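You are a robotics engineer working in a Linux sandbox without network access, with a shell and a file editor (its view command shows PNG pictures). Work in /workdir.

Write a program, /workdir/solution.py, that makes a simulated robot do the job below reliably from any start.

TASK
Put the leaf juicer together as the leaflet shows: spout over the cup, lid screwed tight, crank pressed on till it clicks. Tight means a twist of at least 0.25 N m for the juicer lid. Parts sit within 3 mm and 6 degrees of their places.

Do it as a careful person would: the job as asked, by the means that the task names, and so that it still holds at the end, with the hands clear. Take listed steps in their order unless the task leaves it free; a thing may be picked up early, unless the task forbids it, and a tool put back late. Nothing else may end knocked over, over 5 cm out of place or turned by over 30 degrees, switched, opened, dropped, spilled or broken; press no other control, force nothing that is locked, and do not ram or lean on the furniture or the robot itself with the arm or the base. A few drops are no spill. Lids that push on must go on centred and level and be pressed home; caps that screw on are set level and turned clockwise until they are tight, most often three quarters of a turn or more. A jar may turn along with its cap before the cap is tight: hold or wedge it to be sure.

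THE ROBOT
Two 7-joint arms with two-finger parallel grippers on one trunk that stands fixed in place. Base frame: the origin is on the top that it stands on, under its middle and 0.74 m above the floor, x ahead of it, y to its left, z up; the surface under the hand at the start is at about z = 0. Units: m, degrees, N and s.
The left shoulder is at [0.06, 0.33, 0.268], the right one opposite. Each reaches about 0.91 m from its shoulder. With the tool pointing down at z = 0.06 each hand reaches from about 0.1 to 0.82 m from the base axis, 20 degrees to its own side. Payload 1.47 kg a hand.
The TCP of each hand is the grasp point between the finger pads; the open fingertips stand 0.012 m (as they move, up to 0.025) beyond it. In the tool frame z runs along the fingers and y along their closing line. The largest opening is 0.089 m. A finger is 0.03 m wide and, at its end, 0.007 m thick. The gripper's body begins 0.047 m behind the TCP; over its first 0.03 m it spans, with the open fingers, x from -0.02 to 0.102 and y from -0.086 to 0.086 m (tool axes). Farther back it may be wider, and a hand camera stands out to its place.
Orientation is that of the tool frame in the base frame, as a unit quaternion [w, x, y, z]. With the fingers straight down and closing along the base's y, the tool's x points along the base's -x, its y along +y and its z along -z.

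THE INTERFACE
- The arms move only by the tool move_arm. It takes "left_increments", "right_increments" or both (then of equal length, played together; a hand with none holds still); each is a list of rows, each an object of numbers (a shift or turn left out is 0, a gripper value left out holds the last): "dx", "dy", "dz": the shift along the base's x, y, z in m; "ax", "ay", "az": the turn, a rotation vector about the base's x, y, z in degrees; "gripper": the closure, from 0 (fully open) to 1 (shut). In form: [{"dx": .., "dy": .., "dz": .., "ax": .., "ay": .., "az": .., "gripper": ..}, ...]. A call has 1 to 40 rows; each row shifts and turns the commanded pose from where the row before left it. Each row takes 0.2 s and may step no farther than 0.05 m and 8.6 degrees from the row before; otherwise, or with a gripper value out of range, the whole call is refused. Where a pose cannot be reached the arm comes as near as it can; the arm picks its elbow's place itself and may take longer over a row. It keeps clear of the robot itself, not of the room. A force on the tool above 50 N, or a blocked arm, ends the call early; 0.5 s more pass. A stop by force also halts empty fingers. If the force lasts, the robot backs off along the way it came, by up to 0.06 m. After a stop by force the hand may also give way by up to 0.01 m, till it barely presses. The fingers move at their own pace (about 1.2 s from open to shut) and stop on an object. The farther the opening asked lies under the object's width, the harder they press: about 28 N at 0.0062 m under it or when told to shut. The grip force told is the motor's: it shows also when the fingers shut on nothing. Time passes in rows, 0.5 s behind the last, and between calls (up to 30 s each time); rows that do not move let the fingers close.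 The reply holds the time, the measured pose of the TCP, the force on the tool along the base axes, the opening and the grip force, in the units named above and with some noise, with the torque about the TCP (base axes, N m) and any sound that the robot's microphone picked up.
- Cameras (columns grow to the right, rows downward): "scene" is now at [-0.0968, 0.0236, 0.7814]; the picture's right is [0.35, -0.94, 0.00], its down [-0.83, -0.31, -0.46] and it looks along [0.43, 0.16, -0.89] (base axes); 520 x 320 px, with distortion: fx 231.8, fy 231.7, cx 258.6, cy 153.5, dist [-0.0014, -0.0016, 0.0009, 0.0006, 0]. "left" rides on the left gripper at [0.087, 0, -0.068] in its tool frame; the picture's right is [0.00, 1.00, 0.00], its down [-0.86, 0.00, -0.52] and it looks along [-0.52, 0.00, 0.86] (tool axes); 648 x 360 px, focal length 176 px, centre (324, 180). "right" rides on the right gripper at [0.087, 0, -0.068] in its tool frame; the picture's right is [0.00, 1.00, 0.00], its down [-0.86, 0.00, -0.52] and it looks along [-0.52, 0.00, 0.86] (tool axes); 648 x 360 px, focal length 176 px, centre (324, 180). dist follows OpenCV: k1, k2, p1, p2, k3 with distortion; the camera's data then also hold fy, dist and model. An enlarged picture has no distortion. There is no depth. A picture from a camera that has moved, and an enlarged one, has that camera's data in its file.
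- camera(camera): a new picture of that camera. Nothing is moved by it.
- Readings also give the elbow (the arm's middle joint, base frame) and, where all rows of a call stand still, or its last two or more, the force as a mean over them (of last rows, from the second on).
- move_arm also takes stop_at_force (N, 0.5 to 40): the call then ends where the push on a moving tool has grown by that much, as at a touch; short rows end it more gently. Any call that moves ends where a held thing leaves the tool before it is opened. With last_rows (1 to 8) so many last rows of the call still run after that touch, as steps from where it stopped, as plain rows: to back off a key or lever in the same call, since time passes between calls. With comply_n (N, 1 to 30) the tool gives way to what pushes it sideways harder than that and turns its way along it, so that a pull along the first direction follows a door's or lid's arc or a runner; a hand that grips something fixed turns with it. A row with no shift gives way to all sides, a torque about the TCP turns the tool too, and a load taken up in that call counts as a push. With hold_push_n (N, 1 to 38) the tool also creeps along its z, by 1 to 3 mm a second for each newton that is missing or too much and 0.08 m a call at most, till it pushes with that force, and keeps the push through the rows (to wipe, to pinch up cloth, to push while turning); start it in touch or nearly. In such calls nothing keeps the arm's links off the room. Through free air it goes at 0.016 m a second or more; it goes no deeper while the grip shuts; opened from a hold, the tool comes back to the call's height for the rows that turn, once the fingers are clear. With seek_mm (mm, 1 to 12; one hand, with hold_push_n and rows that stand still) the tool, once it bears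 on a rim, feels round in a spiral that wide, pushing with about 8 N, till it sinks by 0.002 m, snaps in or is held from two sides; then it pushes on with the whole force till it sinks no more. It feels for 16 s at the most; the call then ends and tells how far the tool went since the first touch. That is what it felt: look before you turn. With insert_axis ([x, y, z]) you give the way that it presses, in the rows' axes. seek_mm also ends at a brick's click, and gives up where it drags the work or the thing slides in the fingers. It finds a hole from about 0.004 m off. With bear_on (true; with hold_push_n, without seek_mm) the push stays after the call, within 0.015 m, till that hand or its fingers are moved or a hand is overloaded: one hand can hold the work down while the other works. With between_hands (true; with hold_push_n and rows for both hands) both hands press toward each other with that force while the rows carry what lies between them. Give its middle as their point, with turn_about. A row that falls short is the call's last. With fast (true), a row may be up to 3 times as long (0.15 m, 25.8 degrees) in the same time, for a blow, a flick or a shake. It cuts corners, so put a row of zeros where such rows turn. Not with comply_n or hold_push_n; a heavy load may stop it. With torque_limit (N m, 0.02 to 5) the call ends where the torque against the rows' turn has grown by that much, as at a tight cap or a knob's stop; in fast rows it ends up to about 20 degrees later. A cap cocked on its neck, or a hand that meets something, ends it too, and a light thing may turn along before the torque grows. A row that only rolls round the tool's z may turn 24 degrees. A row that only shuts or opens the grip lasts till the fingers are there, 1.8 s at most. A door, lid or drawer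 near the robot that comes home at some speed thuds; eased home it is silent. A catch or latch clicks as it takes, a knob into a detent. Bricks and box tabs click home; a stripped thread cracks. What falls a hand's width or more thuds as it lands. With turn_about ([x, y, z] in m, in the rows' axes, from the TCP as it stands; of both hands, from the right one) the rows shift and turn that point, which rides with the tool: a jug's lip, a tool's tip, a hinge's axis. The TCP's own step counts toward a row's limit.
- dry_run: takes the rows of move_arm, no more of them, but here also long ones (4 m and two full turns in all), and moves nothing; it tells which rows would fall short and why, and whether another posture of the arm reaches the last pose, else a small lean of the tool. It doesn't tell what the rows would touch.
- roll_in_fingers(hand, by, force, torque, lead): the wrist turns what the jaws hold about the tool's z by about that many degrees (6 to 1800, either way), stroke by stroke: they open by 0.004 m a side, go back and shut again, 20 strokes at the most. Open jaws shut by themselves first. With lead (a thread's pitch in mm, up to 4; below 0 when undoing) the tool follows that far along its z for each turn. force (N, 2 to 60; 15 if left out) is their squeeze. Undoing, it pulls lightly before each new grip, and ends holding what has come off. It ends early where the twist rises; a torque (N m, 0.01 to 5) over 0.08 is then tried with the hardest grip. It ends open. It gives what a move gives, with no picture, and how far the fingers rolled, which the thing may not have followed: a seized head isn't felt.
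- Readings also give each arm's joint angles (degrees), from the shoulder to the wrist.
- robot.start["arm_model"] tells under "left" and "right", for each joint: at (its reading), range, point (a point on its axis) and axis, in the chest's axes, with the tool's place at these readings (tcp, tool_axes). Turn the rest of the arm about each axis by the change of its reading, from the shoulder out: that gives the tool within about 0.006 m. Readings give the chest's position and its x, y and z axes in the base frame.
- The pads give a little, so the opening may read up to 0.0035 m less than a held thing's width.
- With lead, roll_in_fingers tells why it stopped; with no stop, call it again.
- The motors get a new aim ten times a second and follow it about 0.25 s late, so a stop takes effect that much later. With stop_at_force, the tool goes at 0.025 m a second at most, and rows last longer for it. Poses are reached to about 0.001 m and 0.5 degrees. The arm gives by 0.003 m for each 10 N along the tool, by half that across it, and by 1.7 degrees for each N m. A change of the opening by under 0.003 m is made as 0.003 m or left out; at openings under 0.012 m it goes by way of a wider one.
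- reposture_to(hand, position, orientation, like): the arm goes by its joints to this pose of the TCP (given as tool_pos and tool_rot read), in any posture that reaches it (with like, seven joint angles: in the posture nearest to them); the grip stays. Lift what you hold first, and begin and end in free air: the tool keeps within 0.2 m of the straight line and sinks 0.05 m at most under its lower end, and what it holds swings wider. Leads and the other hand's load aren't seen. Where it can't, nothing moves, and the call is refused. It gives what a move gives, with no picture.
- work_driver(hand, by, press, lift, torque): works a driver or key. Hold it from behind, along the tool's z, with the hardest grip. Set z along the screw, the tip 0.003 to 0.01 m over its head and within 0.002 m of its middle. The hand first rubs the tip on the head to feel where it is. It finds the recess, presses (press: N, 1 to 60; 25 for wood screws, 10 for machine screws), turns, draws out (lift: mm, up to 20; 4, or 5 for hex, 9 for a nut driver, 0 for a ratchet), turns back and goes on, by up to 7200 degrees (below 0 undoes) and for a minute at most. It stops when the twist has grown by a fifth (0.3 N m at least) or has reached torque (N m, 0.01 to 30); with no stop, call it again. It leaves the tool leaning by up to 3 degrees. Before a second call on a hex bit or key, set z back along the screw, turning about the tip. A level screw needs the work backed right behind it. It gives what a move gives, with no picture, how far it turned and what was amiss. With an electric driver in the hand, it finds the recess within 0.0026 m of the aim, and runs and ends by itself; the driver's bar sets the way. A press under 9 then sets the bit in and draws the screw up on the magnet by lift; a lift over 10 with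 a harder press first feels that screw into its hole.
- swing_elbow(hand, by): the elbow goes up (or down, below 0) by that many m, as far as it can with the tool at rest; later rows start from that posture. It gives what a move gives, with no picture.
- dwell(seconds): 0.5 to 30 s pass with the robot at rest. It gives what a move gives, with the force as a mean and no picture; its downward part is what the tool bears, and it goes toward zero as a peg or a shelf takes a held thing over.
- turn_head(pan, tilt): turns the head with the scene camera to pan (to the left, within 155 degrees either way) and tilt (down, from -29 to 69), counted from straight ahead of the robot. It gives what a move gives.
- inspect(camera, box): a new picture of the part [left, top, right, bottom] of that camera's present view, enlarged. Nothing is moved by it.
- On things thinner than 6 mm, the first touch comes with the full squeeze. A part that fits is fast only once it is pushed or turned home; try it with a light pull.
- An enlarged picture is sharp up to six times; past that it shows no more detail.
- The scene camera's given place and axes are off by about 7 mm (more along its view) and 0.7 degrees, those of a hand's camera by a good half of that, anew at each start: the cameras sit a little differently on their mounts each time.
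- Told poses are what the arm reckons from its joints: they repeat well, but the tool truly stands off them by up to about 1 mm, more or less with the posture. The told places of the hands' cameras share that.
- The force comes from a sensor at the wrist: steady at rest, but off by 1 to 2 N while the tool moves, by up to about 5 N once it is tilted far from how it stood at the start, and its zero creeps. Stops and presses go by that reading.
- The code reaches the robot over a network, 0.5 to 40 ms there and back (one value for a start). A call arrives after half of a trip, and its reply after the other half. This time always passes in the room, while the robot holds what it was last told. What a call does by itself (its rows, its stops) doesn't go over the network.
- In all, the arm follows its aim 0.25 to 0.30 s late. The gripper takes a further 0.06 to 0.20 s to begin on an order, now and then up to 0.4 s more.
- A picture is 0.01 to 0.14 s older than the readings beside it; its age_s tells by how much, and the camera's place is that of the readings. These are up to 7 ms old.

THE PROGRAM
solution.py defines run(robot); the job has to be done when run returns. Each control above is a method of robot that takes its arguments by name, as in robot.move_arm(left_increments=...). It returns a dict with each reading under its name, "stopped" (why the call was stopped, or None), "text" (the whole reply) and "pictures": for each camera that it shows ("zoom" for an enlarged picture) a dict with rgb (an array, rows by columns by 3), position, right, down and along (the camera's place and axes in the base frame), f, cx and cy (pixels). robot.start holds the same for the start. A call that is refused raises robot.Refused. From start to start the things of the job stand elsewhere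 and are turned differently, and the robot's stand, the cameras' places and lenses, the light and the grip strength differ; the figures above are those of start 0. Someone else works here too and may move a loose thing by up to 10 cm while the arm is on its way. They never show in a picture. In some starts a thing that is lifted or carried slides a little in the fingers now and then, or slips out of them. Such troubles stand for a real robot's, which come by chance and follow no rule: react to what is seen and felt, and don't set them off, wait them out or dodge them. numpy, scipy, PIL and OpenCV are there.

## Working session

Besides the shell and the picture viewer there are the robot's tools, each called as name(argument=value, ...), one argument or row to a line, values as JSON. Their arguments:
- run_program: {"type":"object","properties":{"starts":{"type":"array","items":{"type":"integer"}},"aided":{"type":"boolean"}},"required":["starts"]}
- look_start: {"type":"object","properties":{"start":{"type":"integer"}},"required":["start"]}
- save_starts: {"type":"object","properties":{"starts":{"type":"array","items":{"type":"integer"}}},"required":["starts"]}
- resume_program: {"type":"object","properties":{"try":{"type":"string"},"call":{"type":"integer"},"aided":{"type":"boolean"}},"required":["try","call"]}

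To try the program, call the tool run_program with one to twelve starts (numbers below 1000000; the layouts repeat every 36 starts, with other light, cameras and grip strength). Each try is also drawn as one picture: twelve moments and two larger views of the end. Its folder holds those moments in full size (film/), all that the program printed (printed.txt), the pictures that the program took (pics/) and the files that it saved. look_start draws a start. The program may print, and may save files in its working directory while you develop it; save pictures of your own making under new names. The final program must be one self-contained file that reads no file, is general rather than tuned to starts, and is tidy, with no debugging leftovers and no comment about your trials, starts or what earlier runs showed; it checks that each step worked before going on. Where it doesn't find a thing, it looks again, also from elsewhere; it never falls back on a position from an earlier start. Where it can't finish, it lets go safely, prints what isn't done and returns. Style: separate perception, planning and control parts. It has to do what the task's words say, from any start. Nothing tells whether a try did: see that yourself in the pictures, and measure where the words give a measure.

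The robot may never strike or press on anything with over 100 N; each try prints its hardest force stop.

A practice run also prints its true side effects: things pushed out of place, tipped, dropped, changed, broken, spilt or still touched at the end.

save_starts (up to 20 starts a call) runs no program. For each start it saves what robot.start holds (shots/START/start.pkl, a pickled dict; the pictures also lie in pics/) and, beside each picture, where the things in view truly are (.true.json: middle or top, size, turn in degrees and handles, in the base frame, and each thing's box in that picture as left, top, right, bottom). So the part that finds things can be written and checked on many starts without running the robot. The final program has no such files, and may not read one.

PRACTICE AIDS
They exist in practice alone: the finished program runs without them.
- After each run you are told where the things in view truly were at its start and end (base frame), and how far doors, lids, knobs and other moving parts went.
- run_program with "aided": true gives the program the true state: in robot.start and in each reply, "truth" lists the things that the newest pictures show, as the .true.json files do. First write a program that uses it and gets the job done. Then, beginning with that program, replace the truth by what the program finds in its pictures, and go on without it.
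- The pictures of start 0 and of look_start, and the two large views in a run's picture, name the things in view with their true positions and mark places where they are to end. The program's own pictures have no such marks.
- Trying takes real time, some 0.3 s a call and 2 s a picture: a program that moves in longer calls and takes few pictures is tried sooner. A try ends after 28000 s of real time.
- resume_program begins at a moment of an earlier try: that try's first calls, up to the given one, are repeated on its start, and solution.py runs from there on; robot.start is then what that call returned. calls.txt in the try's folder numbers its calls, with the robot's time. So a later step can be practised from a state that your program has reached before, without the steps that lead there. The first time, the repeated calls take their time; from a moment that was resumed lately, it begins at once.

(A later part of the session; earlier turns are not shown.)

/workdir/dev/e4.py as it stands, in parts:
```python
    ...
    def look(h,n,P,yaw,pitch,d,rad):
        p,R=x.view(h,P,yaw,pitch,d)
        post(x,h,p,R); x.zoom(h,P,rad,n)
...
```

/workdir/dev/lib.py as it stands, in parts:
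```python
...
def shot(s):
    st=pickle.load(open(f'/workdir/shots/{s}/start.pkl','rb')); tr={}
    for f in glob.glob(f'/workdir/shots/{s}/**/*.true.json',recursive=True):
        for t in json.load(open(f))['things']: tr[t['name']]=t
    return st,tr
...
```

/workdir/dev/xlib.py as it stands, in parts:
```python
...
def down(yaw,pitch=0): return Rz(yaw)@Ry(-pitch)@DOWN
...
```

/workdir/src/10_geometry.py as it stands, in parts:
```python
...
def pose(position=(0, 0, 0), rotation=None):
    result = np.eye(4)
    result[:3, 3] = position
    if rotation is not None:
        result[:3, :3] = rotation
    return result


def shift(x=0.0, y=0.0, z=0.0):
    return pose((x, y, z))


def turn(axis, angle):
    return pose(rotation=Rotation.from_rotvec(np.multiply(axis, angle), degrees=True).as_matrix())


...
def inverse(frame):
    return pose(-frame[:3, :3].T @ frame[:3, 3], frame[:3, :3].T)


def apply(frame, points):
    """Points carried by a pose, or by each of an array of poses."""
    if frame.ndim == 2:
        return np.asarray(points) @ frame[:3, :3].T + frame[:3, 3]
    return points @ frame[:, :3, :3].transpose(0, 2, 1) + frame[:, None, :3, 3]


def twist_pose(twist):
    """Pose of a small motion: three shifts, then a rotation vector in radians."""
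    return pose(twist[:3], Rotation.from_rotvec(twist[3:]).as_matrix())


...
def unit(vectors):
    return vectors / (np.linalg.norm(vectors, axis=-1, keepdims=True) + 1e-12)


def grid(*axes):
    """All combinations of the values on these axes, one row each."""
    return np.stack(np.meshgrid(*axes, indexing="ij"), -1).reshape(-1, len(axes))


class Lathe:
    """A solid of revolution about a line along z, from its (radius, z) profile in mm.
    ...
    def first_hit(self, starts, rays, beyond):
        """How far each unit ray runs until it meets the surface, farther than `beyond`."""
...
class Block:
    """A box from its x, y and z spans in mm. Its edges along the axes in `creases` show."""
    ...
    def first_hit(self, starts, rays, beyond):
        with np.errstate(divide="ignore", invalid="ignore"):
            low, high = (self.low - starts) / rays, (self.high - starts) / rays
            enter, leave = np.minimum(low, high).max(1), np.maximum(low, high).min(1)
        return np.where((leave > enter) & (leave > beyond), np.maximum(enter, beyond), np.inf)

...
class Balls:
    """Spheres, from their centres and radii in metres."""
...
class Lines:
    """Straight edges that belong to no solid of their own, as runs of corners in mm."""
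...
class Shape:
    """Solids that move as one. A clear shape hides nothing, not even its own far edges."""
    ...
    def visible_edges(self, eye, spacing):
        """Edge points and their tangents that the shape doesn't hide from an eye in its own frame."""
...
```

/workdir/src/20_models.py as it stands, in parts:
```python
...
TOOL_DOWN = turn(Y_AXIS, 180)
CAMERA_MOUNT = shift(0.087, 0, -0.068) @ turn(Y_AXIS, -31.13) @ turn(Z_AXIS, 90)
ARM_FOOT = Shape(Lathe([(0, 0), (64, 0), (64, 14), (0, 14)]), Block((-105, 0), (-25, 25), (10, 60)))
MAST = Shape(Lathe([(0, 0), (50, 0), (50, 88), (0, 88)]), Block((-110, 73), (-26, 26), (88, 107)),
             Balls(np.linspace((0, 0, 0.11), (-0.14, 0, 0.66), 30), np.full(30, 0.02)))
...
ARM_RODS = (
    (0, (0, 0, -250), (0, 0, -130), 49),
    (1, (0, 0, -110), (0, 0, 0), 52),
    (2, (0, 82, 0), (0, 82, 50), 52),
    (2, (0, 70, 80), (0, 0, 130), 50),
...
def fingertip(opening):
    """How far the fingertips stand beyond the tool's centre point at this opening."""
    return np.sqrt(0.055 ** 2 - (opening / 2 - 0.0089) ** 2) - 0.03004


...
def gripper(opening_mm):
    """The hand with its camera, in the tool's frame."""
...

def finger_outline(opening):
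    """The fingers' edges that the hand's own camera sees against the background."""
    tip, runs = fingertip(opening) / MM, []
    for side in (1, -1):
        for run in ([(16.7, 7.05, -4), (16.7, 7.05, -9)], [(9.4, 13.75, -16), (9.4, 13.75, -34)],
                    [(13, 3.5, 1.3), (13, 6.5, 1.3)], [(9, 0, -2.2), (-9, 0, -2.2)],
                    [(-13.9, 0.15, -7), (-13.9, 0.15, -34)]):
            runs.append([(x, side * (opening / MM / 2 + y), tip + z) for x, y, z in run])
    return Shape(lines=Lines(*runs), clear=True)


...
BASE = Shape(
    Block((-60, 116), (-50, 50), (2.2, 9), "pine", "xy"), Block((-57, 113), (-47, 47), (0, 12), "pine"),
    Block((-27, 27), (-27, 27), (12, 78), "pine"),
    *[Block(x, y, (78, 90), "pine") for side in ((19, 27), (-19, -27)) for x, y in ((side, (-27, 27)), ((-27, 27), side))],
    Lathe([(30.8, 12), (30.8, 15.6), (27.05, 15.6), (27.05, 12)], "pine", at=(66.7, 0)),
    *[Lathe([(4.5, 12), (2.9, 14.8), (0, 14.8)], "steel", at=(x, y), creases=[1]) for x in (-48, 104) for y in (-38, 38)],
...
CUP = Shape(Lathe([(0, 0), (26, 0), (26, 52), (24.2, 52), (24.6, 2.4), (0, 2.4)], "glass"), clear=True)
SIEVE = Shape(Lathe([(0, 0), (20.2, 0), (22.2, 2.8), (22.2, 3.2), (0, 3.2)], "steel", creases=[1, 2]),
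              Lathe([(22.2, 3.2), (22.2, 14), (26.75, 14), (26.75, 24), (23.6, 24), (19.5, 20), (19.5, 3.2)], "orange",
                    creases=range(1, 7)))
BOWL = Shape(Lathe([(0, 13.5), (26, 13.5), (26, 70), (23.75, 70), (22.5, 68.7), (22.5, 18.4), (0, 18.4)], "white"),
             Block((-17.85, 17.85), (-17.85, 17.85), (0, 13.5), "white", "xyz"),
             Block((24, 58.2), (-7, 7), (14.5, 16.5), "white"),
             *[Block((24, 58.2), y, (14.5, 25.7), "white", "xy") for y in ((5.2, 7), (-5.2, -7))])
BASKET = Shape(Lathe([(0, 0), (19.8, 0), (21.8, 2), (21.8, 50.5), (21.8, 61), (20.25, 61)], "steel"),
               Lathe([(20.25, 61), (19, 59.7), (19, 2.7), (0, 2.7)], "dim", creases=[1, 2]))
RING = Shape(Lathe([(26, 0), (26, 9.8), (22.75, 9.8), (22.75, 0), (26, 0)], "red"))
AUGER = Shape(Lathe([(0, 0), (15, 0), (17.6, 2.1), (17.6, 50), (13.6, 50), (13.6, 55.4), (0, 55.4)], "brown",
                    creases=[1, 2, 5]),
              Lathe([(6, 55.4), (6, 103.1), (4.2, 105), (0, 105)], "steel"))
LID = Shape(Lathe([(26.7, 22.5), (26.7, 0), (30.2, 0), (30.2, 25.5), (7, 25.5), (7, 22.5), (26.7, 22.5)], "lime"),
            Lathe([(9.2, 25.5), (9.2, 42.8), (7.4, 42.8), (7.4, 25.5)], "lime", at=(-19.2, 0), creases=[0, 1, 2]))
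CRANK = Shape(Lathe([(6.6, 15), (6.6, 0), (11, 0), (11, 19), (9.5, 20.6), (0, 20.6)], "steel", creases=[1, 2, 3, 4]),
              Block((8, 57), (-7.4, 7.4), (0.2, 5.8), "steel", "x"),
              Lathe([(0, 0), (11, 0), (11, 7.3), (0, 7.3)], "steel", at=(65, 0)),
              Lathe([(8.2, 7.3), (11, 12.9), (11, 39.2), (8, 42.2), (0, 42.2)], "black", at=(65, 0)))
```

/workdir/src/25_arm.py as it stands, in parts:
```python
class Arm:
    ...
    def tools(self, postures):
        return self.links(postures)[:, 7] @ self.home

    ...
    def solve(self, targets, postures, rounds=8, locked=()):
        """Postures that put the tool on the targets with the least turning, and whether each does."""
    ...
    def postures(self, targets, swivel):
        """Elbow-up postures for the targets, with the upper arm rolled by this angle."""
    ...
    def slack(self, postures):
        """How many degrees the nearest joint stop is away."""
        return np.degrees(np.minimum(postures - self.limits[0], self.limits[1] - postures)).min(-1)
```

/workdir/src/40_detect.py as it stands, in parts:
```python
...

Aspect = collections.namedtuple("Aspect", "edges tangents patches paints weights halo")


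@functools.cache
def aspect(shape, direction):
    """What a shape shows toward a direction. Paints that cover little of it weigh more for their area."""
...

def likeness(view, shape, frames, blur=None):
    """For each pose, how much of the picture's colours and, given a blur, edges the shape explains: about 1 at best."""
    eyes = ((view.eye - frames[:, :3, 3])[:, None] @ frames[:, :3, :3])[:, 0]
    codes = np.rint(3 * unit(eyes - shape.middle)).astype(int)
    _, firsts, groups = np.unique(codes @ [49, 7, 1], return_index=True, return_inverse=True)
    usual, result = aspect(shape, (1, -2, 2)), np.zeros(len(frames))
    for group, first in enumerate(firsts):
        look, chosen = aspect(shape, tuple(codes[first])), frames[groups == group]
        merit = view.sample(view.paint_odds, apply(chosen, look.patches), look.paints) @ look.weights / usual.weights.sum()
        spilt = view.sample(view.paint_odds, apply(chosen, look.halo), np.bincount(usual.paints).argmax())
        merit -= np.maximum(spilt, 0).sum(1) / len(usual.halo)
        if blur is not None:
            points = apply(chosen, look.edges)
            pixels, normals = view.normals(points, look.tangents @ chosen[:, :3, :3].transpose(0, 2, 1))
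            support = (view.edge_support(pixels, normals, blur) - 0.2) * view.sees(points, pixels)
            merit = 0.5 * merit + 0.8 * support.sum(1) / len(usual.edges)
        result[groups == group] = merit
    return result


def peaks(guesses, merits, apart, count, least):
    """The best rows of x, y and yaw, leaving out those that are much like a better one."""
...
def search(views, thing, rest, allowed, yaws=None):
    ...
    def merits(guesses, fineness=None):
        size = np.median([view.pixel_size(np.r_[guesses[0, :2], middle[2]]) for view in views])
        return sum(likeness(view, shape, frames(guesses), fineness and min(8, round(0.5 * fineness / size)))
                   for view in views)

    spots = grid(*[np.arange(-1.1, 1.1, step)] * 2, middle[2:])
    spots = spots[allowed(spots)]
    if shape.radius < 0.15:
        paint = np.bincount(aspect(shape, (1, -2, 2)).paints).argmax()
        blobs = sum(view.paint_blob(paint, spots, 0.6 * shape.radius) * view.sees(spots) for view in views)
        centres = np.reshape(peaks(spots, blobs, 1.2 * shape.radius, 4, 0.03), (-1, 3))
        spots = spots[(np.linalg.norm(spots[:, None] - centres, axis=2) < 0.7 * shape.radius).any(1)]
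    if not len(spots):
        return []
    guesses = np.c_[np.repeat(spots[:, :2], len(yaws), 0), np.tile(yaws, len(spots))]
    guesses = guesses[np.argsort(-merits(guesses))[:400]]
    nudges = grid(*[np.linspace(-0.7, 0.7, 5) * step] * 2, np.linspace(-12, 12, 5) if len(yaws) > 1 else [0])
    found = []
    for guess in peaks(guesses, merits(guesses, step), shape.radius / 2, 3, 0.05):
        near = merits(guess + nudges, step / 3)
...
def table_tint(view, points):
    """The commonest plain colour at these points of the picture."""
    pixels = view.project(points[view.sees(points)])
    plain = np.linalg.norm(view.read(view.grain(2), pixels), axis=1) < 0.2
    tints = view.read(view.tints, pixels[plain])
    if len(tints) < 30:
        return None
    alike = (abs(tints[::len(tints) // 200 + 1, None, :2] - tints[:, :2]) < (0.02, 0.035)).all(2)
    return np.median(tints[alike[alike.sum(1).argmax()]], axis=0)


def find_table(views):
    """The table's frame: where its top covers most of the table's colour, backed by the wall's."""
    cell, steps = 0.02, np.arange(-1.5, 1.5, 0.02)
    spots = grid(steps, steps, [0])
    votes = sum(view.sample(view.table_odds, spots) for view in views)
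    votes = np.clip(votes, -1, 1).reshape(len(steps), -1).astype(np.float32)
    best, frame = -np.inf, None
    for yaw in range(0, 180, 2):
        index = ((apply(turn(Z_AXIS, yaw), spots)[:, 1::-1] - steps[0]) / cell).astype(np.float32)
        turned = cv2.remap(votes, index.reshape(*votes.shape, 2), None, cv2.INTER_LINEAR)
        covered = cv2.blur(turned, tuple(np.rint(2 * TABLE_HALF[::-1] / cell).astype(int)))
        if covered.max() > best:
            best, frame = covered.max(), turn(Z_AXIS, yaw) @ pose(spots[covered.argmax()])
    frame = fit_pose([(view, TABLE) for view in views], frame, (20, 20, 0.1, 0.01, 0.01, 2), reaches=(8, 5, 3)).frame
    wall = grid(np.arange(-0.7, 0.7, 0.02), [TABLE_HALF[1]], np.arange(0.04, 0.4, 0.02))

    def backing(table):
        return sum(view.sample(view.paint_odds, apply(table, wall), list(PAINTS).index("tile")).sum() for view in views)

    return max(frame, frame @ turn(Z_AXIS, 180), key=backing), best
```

View /workdir/tmp/a.png

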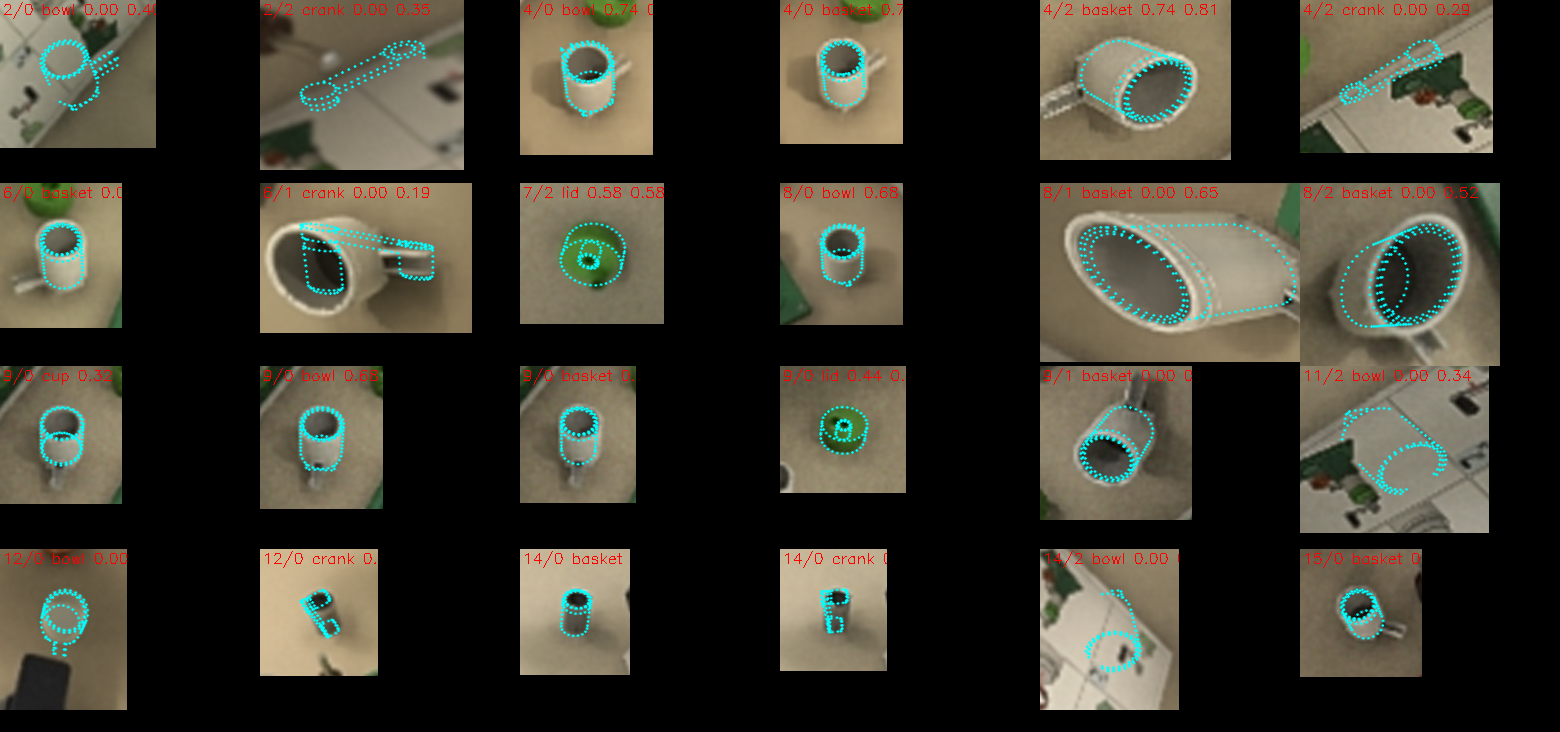

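```bash
cd /workdir; cat > src/22_things.py <<'E'

# The table's frame lies in the middle of its top, with y toward the wall behind it.
TABLE_HALF = np.array([0.70, 0.43])
TABLE = Shape(lines=Lines([(700, 430, 0), (-700, 430, 0), (-700, -430, 0), (700, -430, 0), (700, 430, 0)]), clear=True)
WALLS = Shape(Block((-1500, 1500), (430, 900), (-100, 1500)), Block((980, 1500), (-1500, 900), (-100, 1500)))
LEAFLET = Shape(Block((-210, 210), (0, 3), (0, 300), "paper", "xz"), Block((75, 195), (-1, 0), (12, 85), "pine", "xz"),
                Block((-195, -115), (-1, 0), (200, 240), "pine"),
                Block((-210, 210), (3, 165), (90, 140)), Block((-210, 210), (3, 90), (45, 225)))


@dataclasses.dataclass(frozen=True)
class Grip:
    """A way to hold a part, in mm and degrees."""

    width: float
    point: tuple           # where the fingers aim, in the part's frame
    pitch: float = 0       # angle of the fingers to the part's -z
    past: float = 0        # how far the fingertips go beyond the point
    aside: float = 0       # how far the hand stands off the point along its closing line
    spare: float = 16      # how much wider the fingers come on
    bearings: tuple = tuple(range(0, 360, 15))
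    seats: bool = True     # whether the part can be fitted from this grip

    def hold(self, bearing):
        """The tool's pose in the part's frame."""
        return (pose(np.multiply(self.point, MM)) @ turn(Z_AXIS, bearing) @ turn(Y_AXIS, self.pitch) @ TOOL_DOWN
                @ shift(0, self.aside * MM, self.past * MM - fingertip(self.width * MM)))


def righting_grips(width, height, past=8):
    """Slanted grips that stand a lying part up, and lay down one that is upside down."""
    return (Grip(width, (0, 0, height), pitch=65, past=past, seats=False),
            Grip(width, (0, 0, 26), pitch=-115, past=past, seats=False))


@dataclasses.dataclass(eq=False)
class Thing:
    name: str
    shape: Shape
    rests: tuple = ((0, 0),)   # tilt and roll of each way it can lie on the table
    usual: int = 1             # how many of the first rests are usual ones
    plain: bool = False        # whether it looks the same all round its z
    keyed: bool = False        # whether it fits only when turned like the base
    grips: tuple = ()
    seat: tuple = (0, 0)       # x and z in the base's frame at which it comes to rest when put in
    guides: tuple = ()         # the things that it slides over or into, with the z at which it meets each

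    @functools.cached_property
    def rest_poses(self):
        tipped = [turn(X_AXIS, tilt) @ turn(Z_AXIS, roll) for tilt, roll in self.rests]
        return [shift(z=-apply(frame, self.shape.skin)[:, 2].min()) @ frame for frame in tipped]

    @property
    def seat_pose(self):
        return shift(self.seat[0] * MM, 0, self.seat[1] * MM)


ANY_WAY_UP = ((0, 0), (90, 0), (180, 0))
leaflet = Thing("leaflet", LEAFLET, rests=((-27.8, 0),))
base = Thing("base", BASE)
cup = Thing("cup", CUP, ANY_WAY_UP, plain=True, seat=(66.7, 12), guides=((base, 15.6),),
            grips=(Grip(52, (0, 0, 30)), *righting_grips(52, 32)))
sieve = Thing("sieve", SIEVE, ((0, 0), (180, 0)), plain=True, seat=(66.7, 50), guides=((base, 64),),
              grips=(Grip(53.5, (0, 0, 15)),))
bowl = Thing("bowl", BOWL, ((0, 0), (90, -20), (90, 200), (180, 0)), keyed=True, seat=(0, 78), guides=((base, 90),),
             grips=(Grip(52, (0, 0, 46)), *righting_grips(52, 46)))
basket = Thing("basket", BASKET, ANY_WAY_UP, plain=True, seat=(0, 97), guides=((bowl, 148),),
               grips=(Grip(43.6, (0, 0, 52)), *righting_grips(43.6, 36)))
ring = Thing("seal ring", RING, plain=True, seat=(0, 148), guides=((basket, 158),),
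             grips=tuple(Grip(8.5, (0, 0, 5.5), aside=aside, spare=10.5) for aside in (21.5, -21.5)))
auger = Thing("auger", AUGER, ((0, 0), (90, 0)), plain=True, seat=(0, 99.5), guides=((basket, 158),),
              grips=(Grip(12, (0, 0, 76)), righting_grips(35.2, 32, past=5)[0]))
lid = Thing("lid", LID, seat=(0, 144), guides=((auger, 205), (ring, 158), (bowl, 148)),
            grips=(Grip(60.4, (0, 0, 9)),))
crank = Thing("crank", CRANK, ((90, 0), (-90, 0), (0, 0)), usual=2, seat=(0, 191.5), guides=((auger, 205),),
              grips=(Grip(22, (0, 0, 4), bearings=(0, 180)),
                     Grip(22, (65, 0, 26), pitch=65, past=3, bearings=(90, 270), seats=False)))
PARTS = (cup, sieve, bowl, basket, ring, auger, lid, crank)
SEARCH_ORDER = (lid, sieve, ring, auger, bowl, cup, basket, crank)   # those that could pass for others come last
E
cat > src/27_world.py <<'E'


class World:
    """What is known so far of the robot and of the things round it."""

    def __init__(self, start):
        chest = pose(start["chest position"], np.transpose(start["chest axes"]))
        self.arms = {side: Arm(start["arm_model"][side], chest) for side in SIDES}
        self.postures, self.tools, self.openings = {}, {}, {}
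        self.table = None
        self.places = {}    # poses of the things that stand somewhere
        self.fitted = []    # the parts that are in the juicer
        self.loads = {}     # for a hand that holds a part: the part and its pose in the tool's frame
        self.read(start)

    def read(self, reply):
        for side in SIDES:
            rotation = Rotation.from_quat(np.roll(reply[f"{side}_tool_rot"], -1)).as_matrix()
            self.tools[side] = pose(reply[f"{side}_tool_pos"], rotation)
            self.postures[side] = np.radians(reply[f"{side}_joint angles"])
            self.openings[side] = reply[f"{side}_opening"]

    def load_pose(self, side):
        return self.tools[side] @ self.loads[side][1]

    def things(self, without=()):
        """The placed shapes of what stands on the table or is held."""
        held = [(part, self.load_pose(side)) for side, (part, _) in self.loads.items()]
        return [(thing.shape, frame) for thing, frame in [*self.places.items(), *held] if thing not in without]

    def stands(self):
        """The placed shapes of those parts of the robot that never move."""
        return [(MAST, np.eye(4))] + [(ARM_FOOT, arm.foot) for arm in self.arms.values()]

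    def body(self, side):
        """The placed shapes of an arm and its hand."""
        arm = self.arms[side]
        return [(Shape(Balls(arm.balls(self.postures[side][None])[0], arm.ball_radii)), np.eye(4)),
                (gripper(round(self.openings[side] / MM)), self.tools[side])]

    def robot_shapes(self):
        return self.stands() + self.body("left") + self.body("right")

    def on_table(self, points, margin):
        return (abs(apply(inverse(self.table), points)[:, :2]) < TABLE_HALF - margin).all(1)

    def table_points(self, spacing, margin, z=0.0):
        spans = [np.arange(margin - half, half - margin, spacing) for half in TABLE_HALF]
        return apply(self.table, grid(*spans, [z]))


def room_at(points, solids):
    """How far points lie from the nearest of these placed shapes."""
    return np.min([shape.gap(frame, points) for shape, frame in solids], axis=0)
E
python3 - <<'E'
p='/workdir/src/20_models.py'; s=open(p).read()
s=s.replace("ARM_FOOT = Shape(Lathe([(0, 0), (64, 0), (64, 14), (0, 14)]), Block((-105, 0), (-25, 25), (10, 60)))",
"ARM_FOOT = Shape(Lathe([(0, 0), (64, 0), (64, 14), (0, 14)]), Lathe([(0, 14), (50, 14), (50, 320), (0, 320)]),\n                 Block((-105, 0), (-25, 25), (10, 60)))")
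s=s.replace('''    (0, (0, 0, -250), (0, 0, -130), 49),
    (1, (0, 0, -110), (0, 0, 0), 52),
''','')
s=s.replace('''def finger_outline(''','''def hand_balls(opening):
    """Centres and radii of balls that wrap the hand, in the tool's frame."""
    half, tip = opening / MM / 2, fingertip(opening) / MM
    pairs = [(0, half + 6, tip - 15, 22), (0, half + 14, tip - 46, 26), (0, 0.64 * half + 36, -62, 30), (0, 22, -80, 42)]
    balls = np.array([(x, side * y, z, radius) for x, y, z, radius in pairs for side in (1, -1)]
                     + [(0, 0, -125, 54), (92, 0, -81, 29), (58, 0, -105, 26), (-44, 0, -100, 26)]) * MM
    return balls[:, :3], balls[:, 3]


def finger_outline(''')
open(p,'w').write(s)
E
cat > src/30_views.py <<'E'


# ======================================================================================
# Perception: pictures and views
# ======================================================================================

# Redness, blueness and lightness of each paint beside the table's, and how much they vary.
TABLE_PAINT = ((0, 0, -0.05), (0.014, 0.018, 0.35))
PAINTS = {
    "white": ((-0.04, 0.09, -0.1), (0.02, 0.03, 0.45)),
    "paper": ((-0.04, 0.09, 0.15), (0.025, 0.03, 0.3)),
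    "steel": ((-0.035, 0.1, -0.3), (0.025, 0.04, 0.35)),
    "dim": ((-0.06, 0.17, -0.8), (0.03, 0.06, 0.5)),
    "black": ((-0.04, 0.15, -1.1), (0.04, 0.07, 0.35)),
    "glass": ((-0.08, 0.07, -0.08), (0.02, 0.025, 0.18)),
    "tile": ((-0.14, 0.06, -0.1), (0.025, 0.03, 0.35)),
    "brown": ((0.13, 0.05, -1.1), (0.06, 0.07, 0.4)),
    "red": ((0.6, 0.02, -0.7), (0.25, 0.08, 0.45)),
    "orange": ((0.48, -0.4, -0.6), (0.12, 0.18, 0.4)),
    "lime": ((-0.47, -0.6, -0.5), (0.09, 0.13, 0.35)),
    "pine": ((-0.48, -0.05, -0.8), (0.12, 0.07, 0.45)),
}


class Lens:
    """What is learnt about a camera: how it truly sits, and the colour that the table has in it."""

    def __init__(self):
        self.correction = np.eye(4)
        self.table_tint = None


class Picture:
    """A camera's picture, and the maps of colours and edges that are drawn from it."""

    def __init__(self, shot, lens):
        self.lens, self.rgb = lens, np.asarray(shot["rgb"], np.float32)
        self.size = np.array(self.rgb.shape[1::-1])
        self.focal, self.centre = shot["f"], np.array([shot["cx"], shot["cy"]]) - 0.5
        self.tones = cv2.GaussianBlur(np.log(self.rgb + 25), (0, 0), 0.8)
        self.grains = {}

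    def shows(self, pixels, margin=2):
        off = abs(pixels - (self.size - 1) / 2) - ((self.size - 1) / 2 - margin)
        return np.maximum(off[..., 0], off[..., 1]) < 0

    def read(self, image, pixels, *layer):
        """Values of a map of this picture, which may be coarser than the picture."""
        row, column = (np.clip((pixels[..., axis] + 0.5) * (count / self.size[axis]), 0, count - 1).astype(int)
                       for axis, count in zip((1, 0), image.shape))
        return image[(row, column, *layer)]

    @functools.cached_property
    def tints(self):
        """Redness, blueness and lightness, such that a shadow changes only the last."""
        red, green, blue = cv2.split(cv2.GaussianBlur(np.log(self.rgb + 6), (0, 0), 0.8))
        light = (red + green + blue) / 3
        return np.dstack([red - green, blue - green - 0.07 * light, light])

    def density(self, paint):
        """How likely each pixel's colour is for a paint."""
        centre, spread = np.float32(paint)
        scaled = cv2.transform(self.tints, np.c_[np.eye(3), -centre - self.lens.table_tint] / spread[:, None])
        return cv2.pow(cv2.transform(scaled * scaled, np.array([[1, 1, 1, 6]]) / 6), -4) / spread.prod()

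    @functools.cached_property
    def table_odds(self):
        """From -1 to 1, whether the table's top is what the picture shows around each pixel."""
        return np.clip(4 * cv2.blur(1 / (1 + 300 / self.density(TABLE_PAINT)), (7, 7)) - 2.6, -1, 1)

    @functools.cached_property
    def paint_odds(self):
        """From -1 to 1, whether each pixel shows a paint rather than the table or anything else."""
        table = self.density(TABLE_PAINT)
        return cv2.merge([2 / (1 + (table + 0.04 / math.prod(paint[1])) / self.density(paint)) - 1
                          for paint in PAINTS.values()])

    def grain(self, blur):
        """Edge directions as doubled angles: of length near 1 on a clear edge, near 0 on a plain area."""
        if blur and blur not in self.grains:
            self.grains[blur] = cv2.GaussianBlur(self.grain(0), (0, 0), blur)
        elif blur not in self.grains:
            dx, dy = (cv2.Sobel(self.tones, cv2.CV_32F, *order, scale=0.125) for order in ((1, 0), (0, 1)))
            xx, xy, yy = (cv2.GaussianBlur((a * b).sum(2), (0, 0), 0.7) for a, b in ((dx, dx), (dx, dy), (dy, dy)))
            floor = max(4 * float(np.quantile(xx + yy, 0.25)), 1e-4)
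            self.grains[0] = np.dstack([xx - yy, 2 * xy]) / (xx + yy + floor)[..., None]
        return self.grains[blur]

    def edge_support(self, pixels, normals, blur=0):
        """How well the picture's edges agree with these, from -1 to 1."""
        grain, nx, ny = self.read(self.grain(blur), pixels), normals[..., 0], normals[..., 1]
        return grain[..., 0] * (nx * nx - ny * ny) + grain[..., 1] * 2 * nx * ny

    def nearest_edges(self, pixels, normals, reach):
        """Offsets along the normals to the best edge within reach (in pixels), and how clear each is."""
        offsets = np.arange(-reach - 1.5, reach + 1.6, 0.5)
        tangents = np.c_[normals[:, 1], -normals[:, 0]]
        profile = 0
        for aside in (-2, 0, 2):
            spots = ((pixels + aside * tangents)[:, None] + offsets[:, None] * normals[:, None]).astype(np.float32)
            profile = profile + cv2.remap(self.tones, spots, None, cv2.INTER_CUBIC, borderMode=cv2.BORDER_REPLICATE) / 3
        slope = np.linalg.norm(profile[:, 2:] - profile[:, :-2], axis=2)
        before, here, after = slope[:, :-2], slope[:, 1:-1], slope[:, 2:]
        clarity = here ** 2 / (here ** 2 + 0.02 ** 2)
        merit = ((here >= before) & (here > after)) * clarity * here ** 0.25 / (1 + (offsets[2:-2] / reach) ** 2)
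        rows, best = np.arange(len(pixels)), merit.argmax(1)
        a, b, c = before[rows, best], here[rows, best], after[rows, best]
        offset = offsets[2:-2][best] + np.clip(0.25 * (c - a) / np.maximum(2 * b - a - c, 1e-6), -0.25, 0.25)
        aligned = np.clip(1 + self.edge_support(pixels + offset[:, None] * normals, normals), 0, 1)
        return offset, clarity[rows, best] * (merit[rows, best] > 0) * aligned


class View:
    """A picture with its camera's pose, and with the placed shapes that are known to cover parts of it."""

    def __init__(self, picture, frame, screens=()):
        self.picture, self.frame, self.screens = picture, frame, list(screens)
        self.eye, self.into_camera = frame[:3, 3], inverse(frame)

    def behind(self, screens):
        return View(self.picture, self.frame, self.screens + screens)

    def project(self, points):
        local = apply(self.into_camera, points)
        return local[..., :2] / np.maximum(local[..., 2:], 1e-3) * self.picture.focal + self.picture.centre

    def pixel_size(self, points):
        return np.maximum(apply(self.into_camera, points)[..., 2], 0.02) / self.picture.focal

    def normals(self, points, tangents):
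        """Pixels of edge points, and the directions across the edges there."""
        pixels = self.project(points)
        along = unit(self.project(points + 0.1 * MM * tangents) - pixels)
        return pixels, np.stack([-along[..., 1], along[..., 0]], -1)

    @functools.cached_property
    def uncovered(self):
        """A coarse map of where no screen covers the picture."""
        columns, rows = self.picture.size // 3
        pixels = (grid(range(rows), range(columns))[:, ::-1] + 0.5) * self.picture.size / (columns, rows) - 0.5
        rays = unit(np.c_[(pixels - self.picture.centre) / self.picture.focal, np.ones(len(pixels))])
        free = np.isinf(range_to(self.screens, self.eye, rays @ self.frame[:3, :3].T))
        return cv2.erode(free.reshape(rows, columns).astype(np.uint8), np.ones((3, 3))) > 0

    def sees(self, pixels):
        return self.picture.shows(pixels) & self.picture.read(self.uncovered, pixels)

    def sample(self, image, points, *layer):
        """Values of a map of the picture at these points; 0 where they can't be seen."""
        pixels = self.project(points)
        return self.picture.read(image, pixels, *layer) * self.sees(pixels)

    def edges_of(self, shape, frame):
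        """Points and tangents along the edges of a placed shape that are in view, and which share these are."""
        spacing = max(4 * self.pixel_size(apply(frame, shape.middle)), shape.radius / 40)
        points, tangents = shape.visible_edges(apply(inverse(frame), self.eye), spacing)
        points, tangents = apply(frame, points), tangents @ frame[:3, :3].T
        seen = (self.picture.shows(self.project(points), 4)
                & (range_to(self.screens, self.eye, unit(points - self.eye)) > np.linalg.norm(points - self.eye, axis=1)))
        return points[seen], tangents[seen], seen.sum() / max(len(seen), 1)

    def paint_blob(self, paint, points, radius):
        """By how much a paint is commoner within a radius of these points than just beyond it."""
        size = self.picture.size
        sums = cv2.integral(np.clip(self.picture.paint_odds[..., paint], 0, 1)
                            * cv2.resize(self.uncovered.astype(np.float32), tuple(map(int, size))))
        pixels, half = self.project(points), radius / self.pixel_size(points)[:, None]

        def total(reach):
            (left, top), (right, bottom) = (np.clip(pixels + way * reach, 0, size).astype(int).T for way in (-1, 1))
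            return sums[bottom, right] - sums[bottom, left] - sums[top, right] + sums[top, left]

        return (total(half) - (total(3 * half) - total(2 * half)) / 5) / (2 * half[:, 0]) ** 2


def range_to(solids, eye, rays):
    """How far rays from an eye run before they meet one of these placed shapes, its own housing apart."""
    nearest = np.full(len(rays), np.inf)
    for shape, frame in solids:
        centre = apply(frame, shape.middle) - eye
        spare = centre @ centre - shape.radius ** 2
        near = rays @ centre > (np.sqrt(spare) if spare > 0 else -np.inf)
        if near.any():
            hits = shape.first_hit(frame, eye, rays[near])
            nearest[near] = np.minimum(nearest[near], np.where(hits > 0.03, hits, np.inf).min(0))
    return nearest
E
cat > src/35_fit.py <<'E'


# ======================================================================================
# Perception: measuring poses by edges
# ======================================================================================

@dataclasses.dataclass
class Fit:
    frame: np.ndarray
    agreement: float    # share of the edges in view that the pictures show where they should be
    in_view: float      # share of the edges that is in view


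class Slack:
    """How far a pose may be off: three shifts in mm and three turns, along and about the axes of a pivot."""

    def __init__(self, expected, shifts, turns, pivot=None):
        self.expected = expected
        self.pivot = pose(expected[:3, 3]) if pivot is None else pivot
        self.spread = np.r_[np.multiply(shifts, MM), np.radians(turns)]

    def frame(self, twist):
        return self.pivot @ twist_pose(twist) @ inverse(self.pivot) @ self.expected

    def effects(self, view, points, pixels, normals):
        """How many pixels each edge point moves across its edge for each unit of a twist."""
        nudged = view.project(points + 0.1 * MM * self.pivot[:3, :3].T[:, None])
        push = ((nudged - pixels) * normals).sum(2).T / (0.1 * MM)
        return np.c_[push, np.cross(apply(inverse(self.pivot), points), push)]


def refine(sights, slack, twist, reaches):
    """Draws shapes onto the nearest edges in pictures. `sights` holds pairs of a view and a shape."""
    for reach in reaches:
        rows, shares = [], []
        for view, shape in sights:
            points, tangents, share = view.edges_of(shape, slack.frame(twist))
            shares.append(share)
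            if len(points):
                pixels, normals = view.normals(points, tangents)
                rows.append((slack.effects(view, points, pixels, normals),
                             *view.picture.nearest_edges(pixels, normals, reach)))
        if not rows:
            return Fit(slack.expected, 0.0, 0.0)
        effects, offsets, clarity = map(np.concatenate, zip(*rows))
        step = np.zeros(6)
        for tolerance in np.geomspace(reach, max(0.8, reach / 4), 8):
            weights = 0.2 * clarity / (1 + ((offsets - effects @ step) / tolerance) ** 2) ** 2
            step = np.linalg.solve(effects.T @ (effects * weights[:, None]) + np.diag(slack.spread ** -2),
                                   effects.T @ (weights * offsets) - twist / slack.spread ** 2)
        twist = twist + step
    return Fit(slack.frame(twist), np.mean(clarity * (abs(offsets - effects @ step) < 1)), max(shares))


def measure(sights, slack, tries=3):
    """The pose within the slack that best lays the shapes on their edges in the pictures."""
    twists = np.random.default_rng(0).normal(size=(2000, 6)) * 1.3 * slack.spread
    support = -0.004 * ((twists / slack.spread) ** 2).sum(1)
    for view, shape in sights:
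        points, tangents, _ = view.edges_of(shape, slack.expected)
        if len(points):
            points, tangents = (array[::len(points) // 150 + 1] for array in (points, tangents))
            moves = twists[:, None, :3] + np.cross(twists[:, None, 3:], apply(inverse(slack.pivot), points))
            pixels = view.project(points + moves @ slack.pivot[:3, :3].T)
            support += (view.picture.edge_support(pixels, view.normals(points, tangents)[1], 2)
                        * view.picture.shows(pixels)).mean(1) / len(sights)
    starts = [np.zeros(6), *twists[np.argsort(-support)[:tries]]]
    return max((refine(sights, slack, twist, (6, 4, 2.5, 2, 1.5)) for twist in starts), key=lambda fit: fit.agreement)
E
python3 - <<'E'
p='/workdir/src/40_detect.py'; s=open(p).read()
s=s.replace("view.paint_odds","view.picture.paint_odds").replace("view.table_odds","view.picture.table_odds")
s=s.replace("(view.edge_support(pixels, normals, blur) - 0.2) * view.sees(points, pixels)","(view.picture.edge_support(pixels, normals, blur) - 0.2) * view.sees(pixels)")
s=s.replace('''        merit = view.sample(view.picture.paint_odds, apply(chosen, look.patches), look.paints) @ look.weights / usual.weights.sum()
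        spilt = view.sample(view.picture.paint_odds, apply(chosen, look.halo), np.bincount(usual.paints).argmax())
''','''        merit = view.sample(odds, apply(chosen, look.patches), look.paints) @ look.weights / usual.weights.sum()
        spilt = view.sample(odds, apply(chosen, look.halo), main_paint(shape))
''')
s=s.replace("usual, result = aspect(shape, (1, -2, 2)), np.zeros(len(frames))","usual, odds, result = aspect(shape, SLANT), view.picture.paint_odds, np.zeros(len(frames))")
s=s.replace('''def likeness(''','''def main_paint(shape):
    return np.bincount(aspect(shape, SLANT).paints).argmax()


def likeness(''')
s=s.replace('''"edges tangents patches paints weights halo")
''','''"edges tangents patches paints weights halo")
SLANT = (1, -2, 2)   # an ordinary direction to see a thing from
''')
s=s.replace('''        paint = np.bincount(aspect(shape, (1, -2, 2)).paints).argmax()
        blobs = sum(view.paint_blob(paint, spots, 0.6 * shape.radius) * view.sees(spots) for view in views)
        centres = np.reshape(peaks(spots, blobs, 1.2 * shape.radius, 4, 0.03), (-1, 3))
''','''        blobs = sum(view.paint_blob(main_paint(shape), spots, 0.6 * shape.radius) for view in views)
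        centres = np.reshape(peaks(spots, blobs, 1.2 * shape.radius, 5, 0.02), (-1, 3))
''')
s=s.replace('''    pixels = view.project(points[view.sees(points)])
    plain = np.linalg.norm(view.read(view.grain(2), pixels), axis=1) < 0.2
    tints = view.read(view.tints, pixels[plain])
''','''    picture, pixels = view.picture, view.project(points)
    plain = view.sees(pixels) & (np.linalg.norm(picture.read(picture.grain(2), pixels), axis=1) < 0.2)
    tints = picture.read(picture.tints, pixels[plain])
''')
s=s.replace('''    frame = fit_pose([(view, TABLE) for view in views], frame, (20, 20, 0.1, 0.01, 0.01, 2), reaches=(8, 5, 3)).frame
''','''    slack = Slack(frame, (20, 20, 0.1), (0.01, 0.01, 2))
    frame = refine([(view, TABLE) for view in views], slack, np.zeros(6), (8, 5, 3)).frame
''')
s=s.replace('''        return sum(view.sample(view.picture.paint_odds, apply(table, wall), list(PAINTS).index("tile")).sum() for view in views)
''','''        paint = list(PAINTS).index("tile")
        return sum(np.maximum(view.sample(view.picture.paint_odds, apply(table, wall), paint), 0).sum() for view in views)
''')
s=s.replace("key=backing), best","key=backing)")
open(p,'w').write(s)
E
cat runs/011_start27/printed.txt | tail -20 | cut -c1-400; grep -n "roll" runs/01*/calls.txt
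```

```text
pick seal ring right [0.1175, -0.028, 0.0263] F [0.1, 0.1, 0.3] M [-0.02, 0.0, 0.0] w 0.0476 g 0.8 q [73.5, -3.6, 6.0, 162.2, 1.7, 21.2, 78.2]  ['stops so far: 4, the hardest at 51 N']
post right [ 0.238 -0.175  0.26 ] want [ 41. -50.   0. 151.  -0.  79.  41.] got [ 39. -50.   1. 151.   1.  79.  40.] dq 37.0 t 1.4 err [ 0.0001 -0.0007  0.    ]  ['stops so far: 4, the hardest at 51 N']
STOP stopped in row 6 (right hand): the force on the tool changed by as much as was asked; the commanded pose now lies on the row's line, as far along as the tool got
put seal ring right [0.2388, -0.1745, 0.1716] F [-0.2, -0.1, 1.1] M [0.0, 0.01, 0.01] w 0.0468 g 0.0 q [38.9, -46.7, 1.8, 164.0, 1.8, 63.1, 39.3] stopped in row 6 (right hand): the force on the tool changed ['stops so far: 4, the hardest at 51 N']
   bottom at 0.1453
   truth seal ring [0.117, -0.034, 0.005] -25.0 0 {'foot_top_z': [0.0, 0.01]}
post right [ 0.365 -0.186  0.2  ] want [ 25. -24.   0. 145.   0.  59.  55.] got [ 25. -24.   1. 145.   0.  59.  55.] dq 26.0 t 1.3 err [0.0003 0.0002 0.    ]  ['stops so far: 4, the hardest at 51 N']
pick juicer auger right [0.3651, -0.186, 0.1026] F [0.0, 0.4, 0.3] M [-0.07, 0.0, 0.01] w 0.012 g 28.1 q [24.1, -13.2, 1.2, 153.9, 0.5, 39.3, 54.9]  ['stops so far: 4, the hardest at 51 N']
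post right [ 0.238 -0.175  0.33 ] want [ 41. -48.   0. 139.  -0.  89.  41.] got [ 41. -48.   0. 139.   0.  89.  41.] dq 21.0 t 1.3 err [-0.0001  0.0002 -0.0003]  ['stops so far: 4, the hardest at 51 N']
STOP stopped in row 20 (right hand): the force on the tool changed by as much as was asked; the commanded pose now lies on the row's line, as far along as the tool got
put juicer auger right [0.2385, -0.1747, 0.2037] F [-0.2, -0.1, 0.7] M [-0.05, -0.02, 0.0] w 0.012 g 27.5 q [40.8, -49.2, 0.1, 159.9, 0.2, 69.2, 40.6] stopped in row 20 (right hand): the force on the tool change ['stops so far: 4, the hardest at 51 N']
   bottom at 0.1011
   truth juicer auger [0.237, -0.175, 0.152] 54.0 0 {'foot_top_z': [0.099, 0.205]}
post right [ 0.281 -0.382  0.2  ] want [-13. -52.   0. 162.  -0.  70.  17.] got [-13. -52.  -0. 162.  -0.  70.  17.] dq 54.0 t 1.8 err [ 0.0001 -0.0006  0.    ]  ['stops so far: 4, the hardest at 51 N']
pick juicer lid right [0.2818, -0.3823, 0.0294] F [-0.6, 0.4, 3.2] M [-0.07, 0.02, 0.02] w 0.0604 g 27.5 q [-13.2, -20.6, -0.1, 177.6, -0.2, 22.9, 17.0]  ['stops so far: 4, the hardest at 51 N']
post right [ 0.238 -0.175  0.3  ] want [ 41. -49.   0. 144.  -0.  85.  41.] got [ 39. -49.   1. 144.   1.  85.  40.] dq 54.0 t 1.7 err [-0.0005  0.0005  0.0004]  ['stops so far: 4, the hardest at 51 N']
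STOP stopped in row 20 (right hand): the force on the tool changed by as much as was asked; the commanded pose now lies on the row's line, as far along as the tool got
put juicer lid right [0.2384, -0.1752, 0.173] F [-0.3, -0.1, 1.1] M [-0.01, -0.03, 0.01] w 0.0604 g 27.7 q [38.3, -47.5, 2.6, 164.2, 2.1, 63.3, 39.4] stopped in row 20 (right hand): the force on the tool change ['stops so far: 4, the hardest at 51 N']
   bottom at 0.14359999999999998
   truth juicer lid [0.238, -0.175, 0.165] -172.0 0 {'foot_top_z': [0.144, 0.187]}
runs/013_start27/calls.txt:135:135 213.2 s roll_in_fingers
runs/014_start27/calls.txt:117:117 208.4 s roll_in_fingers
```

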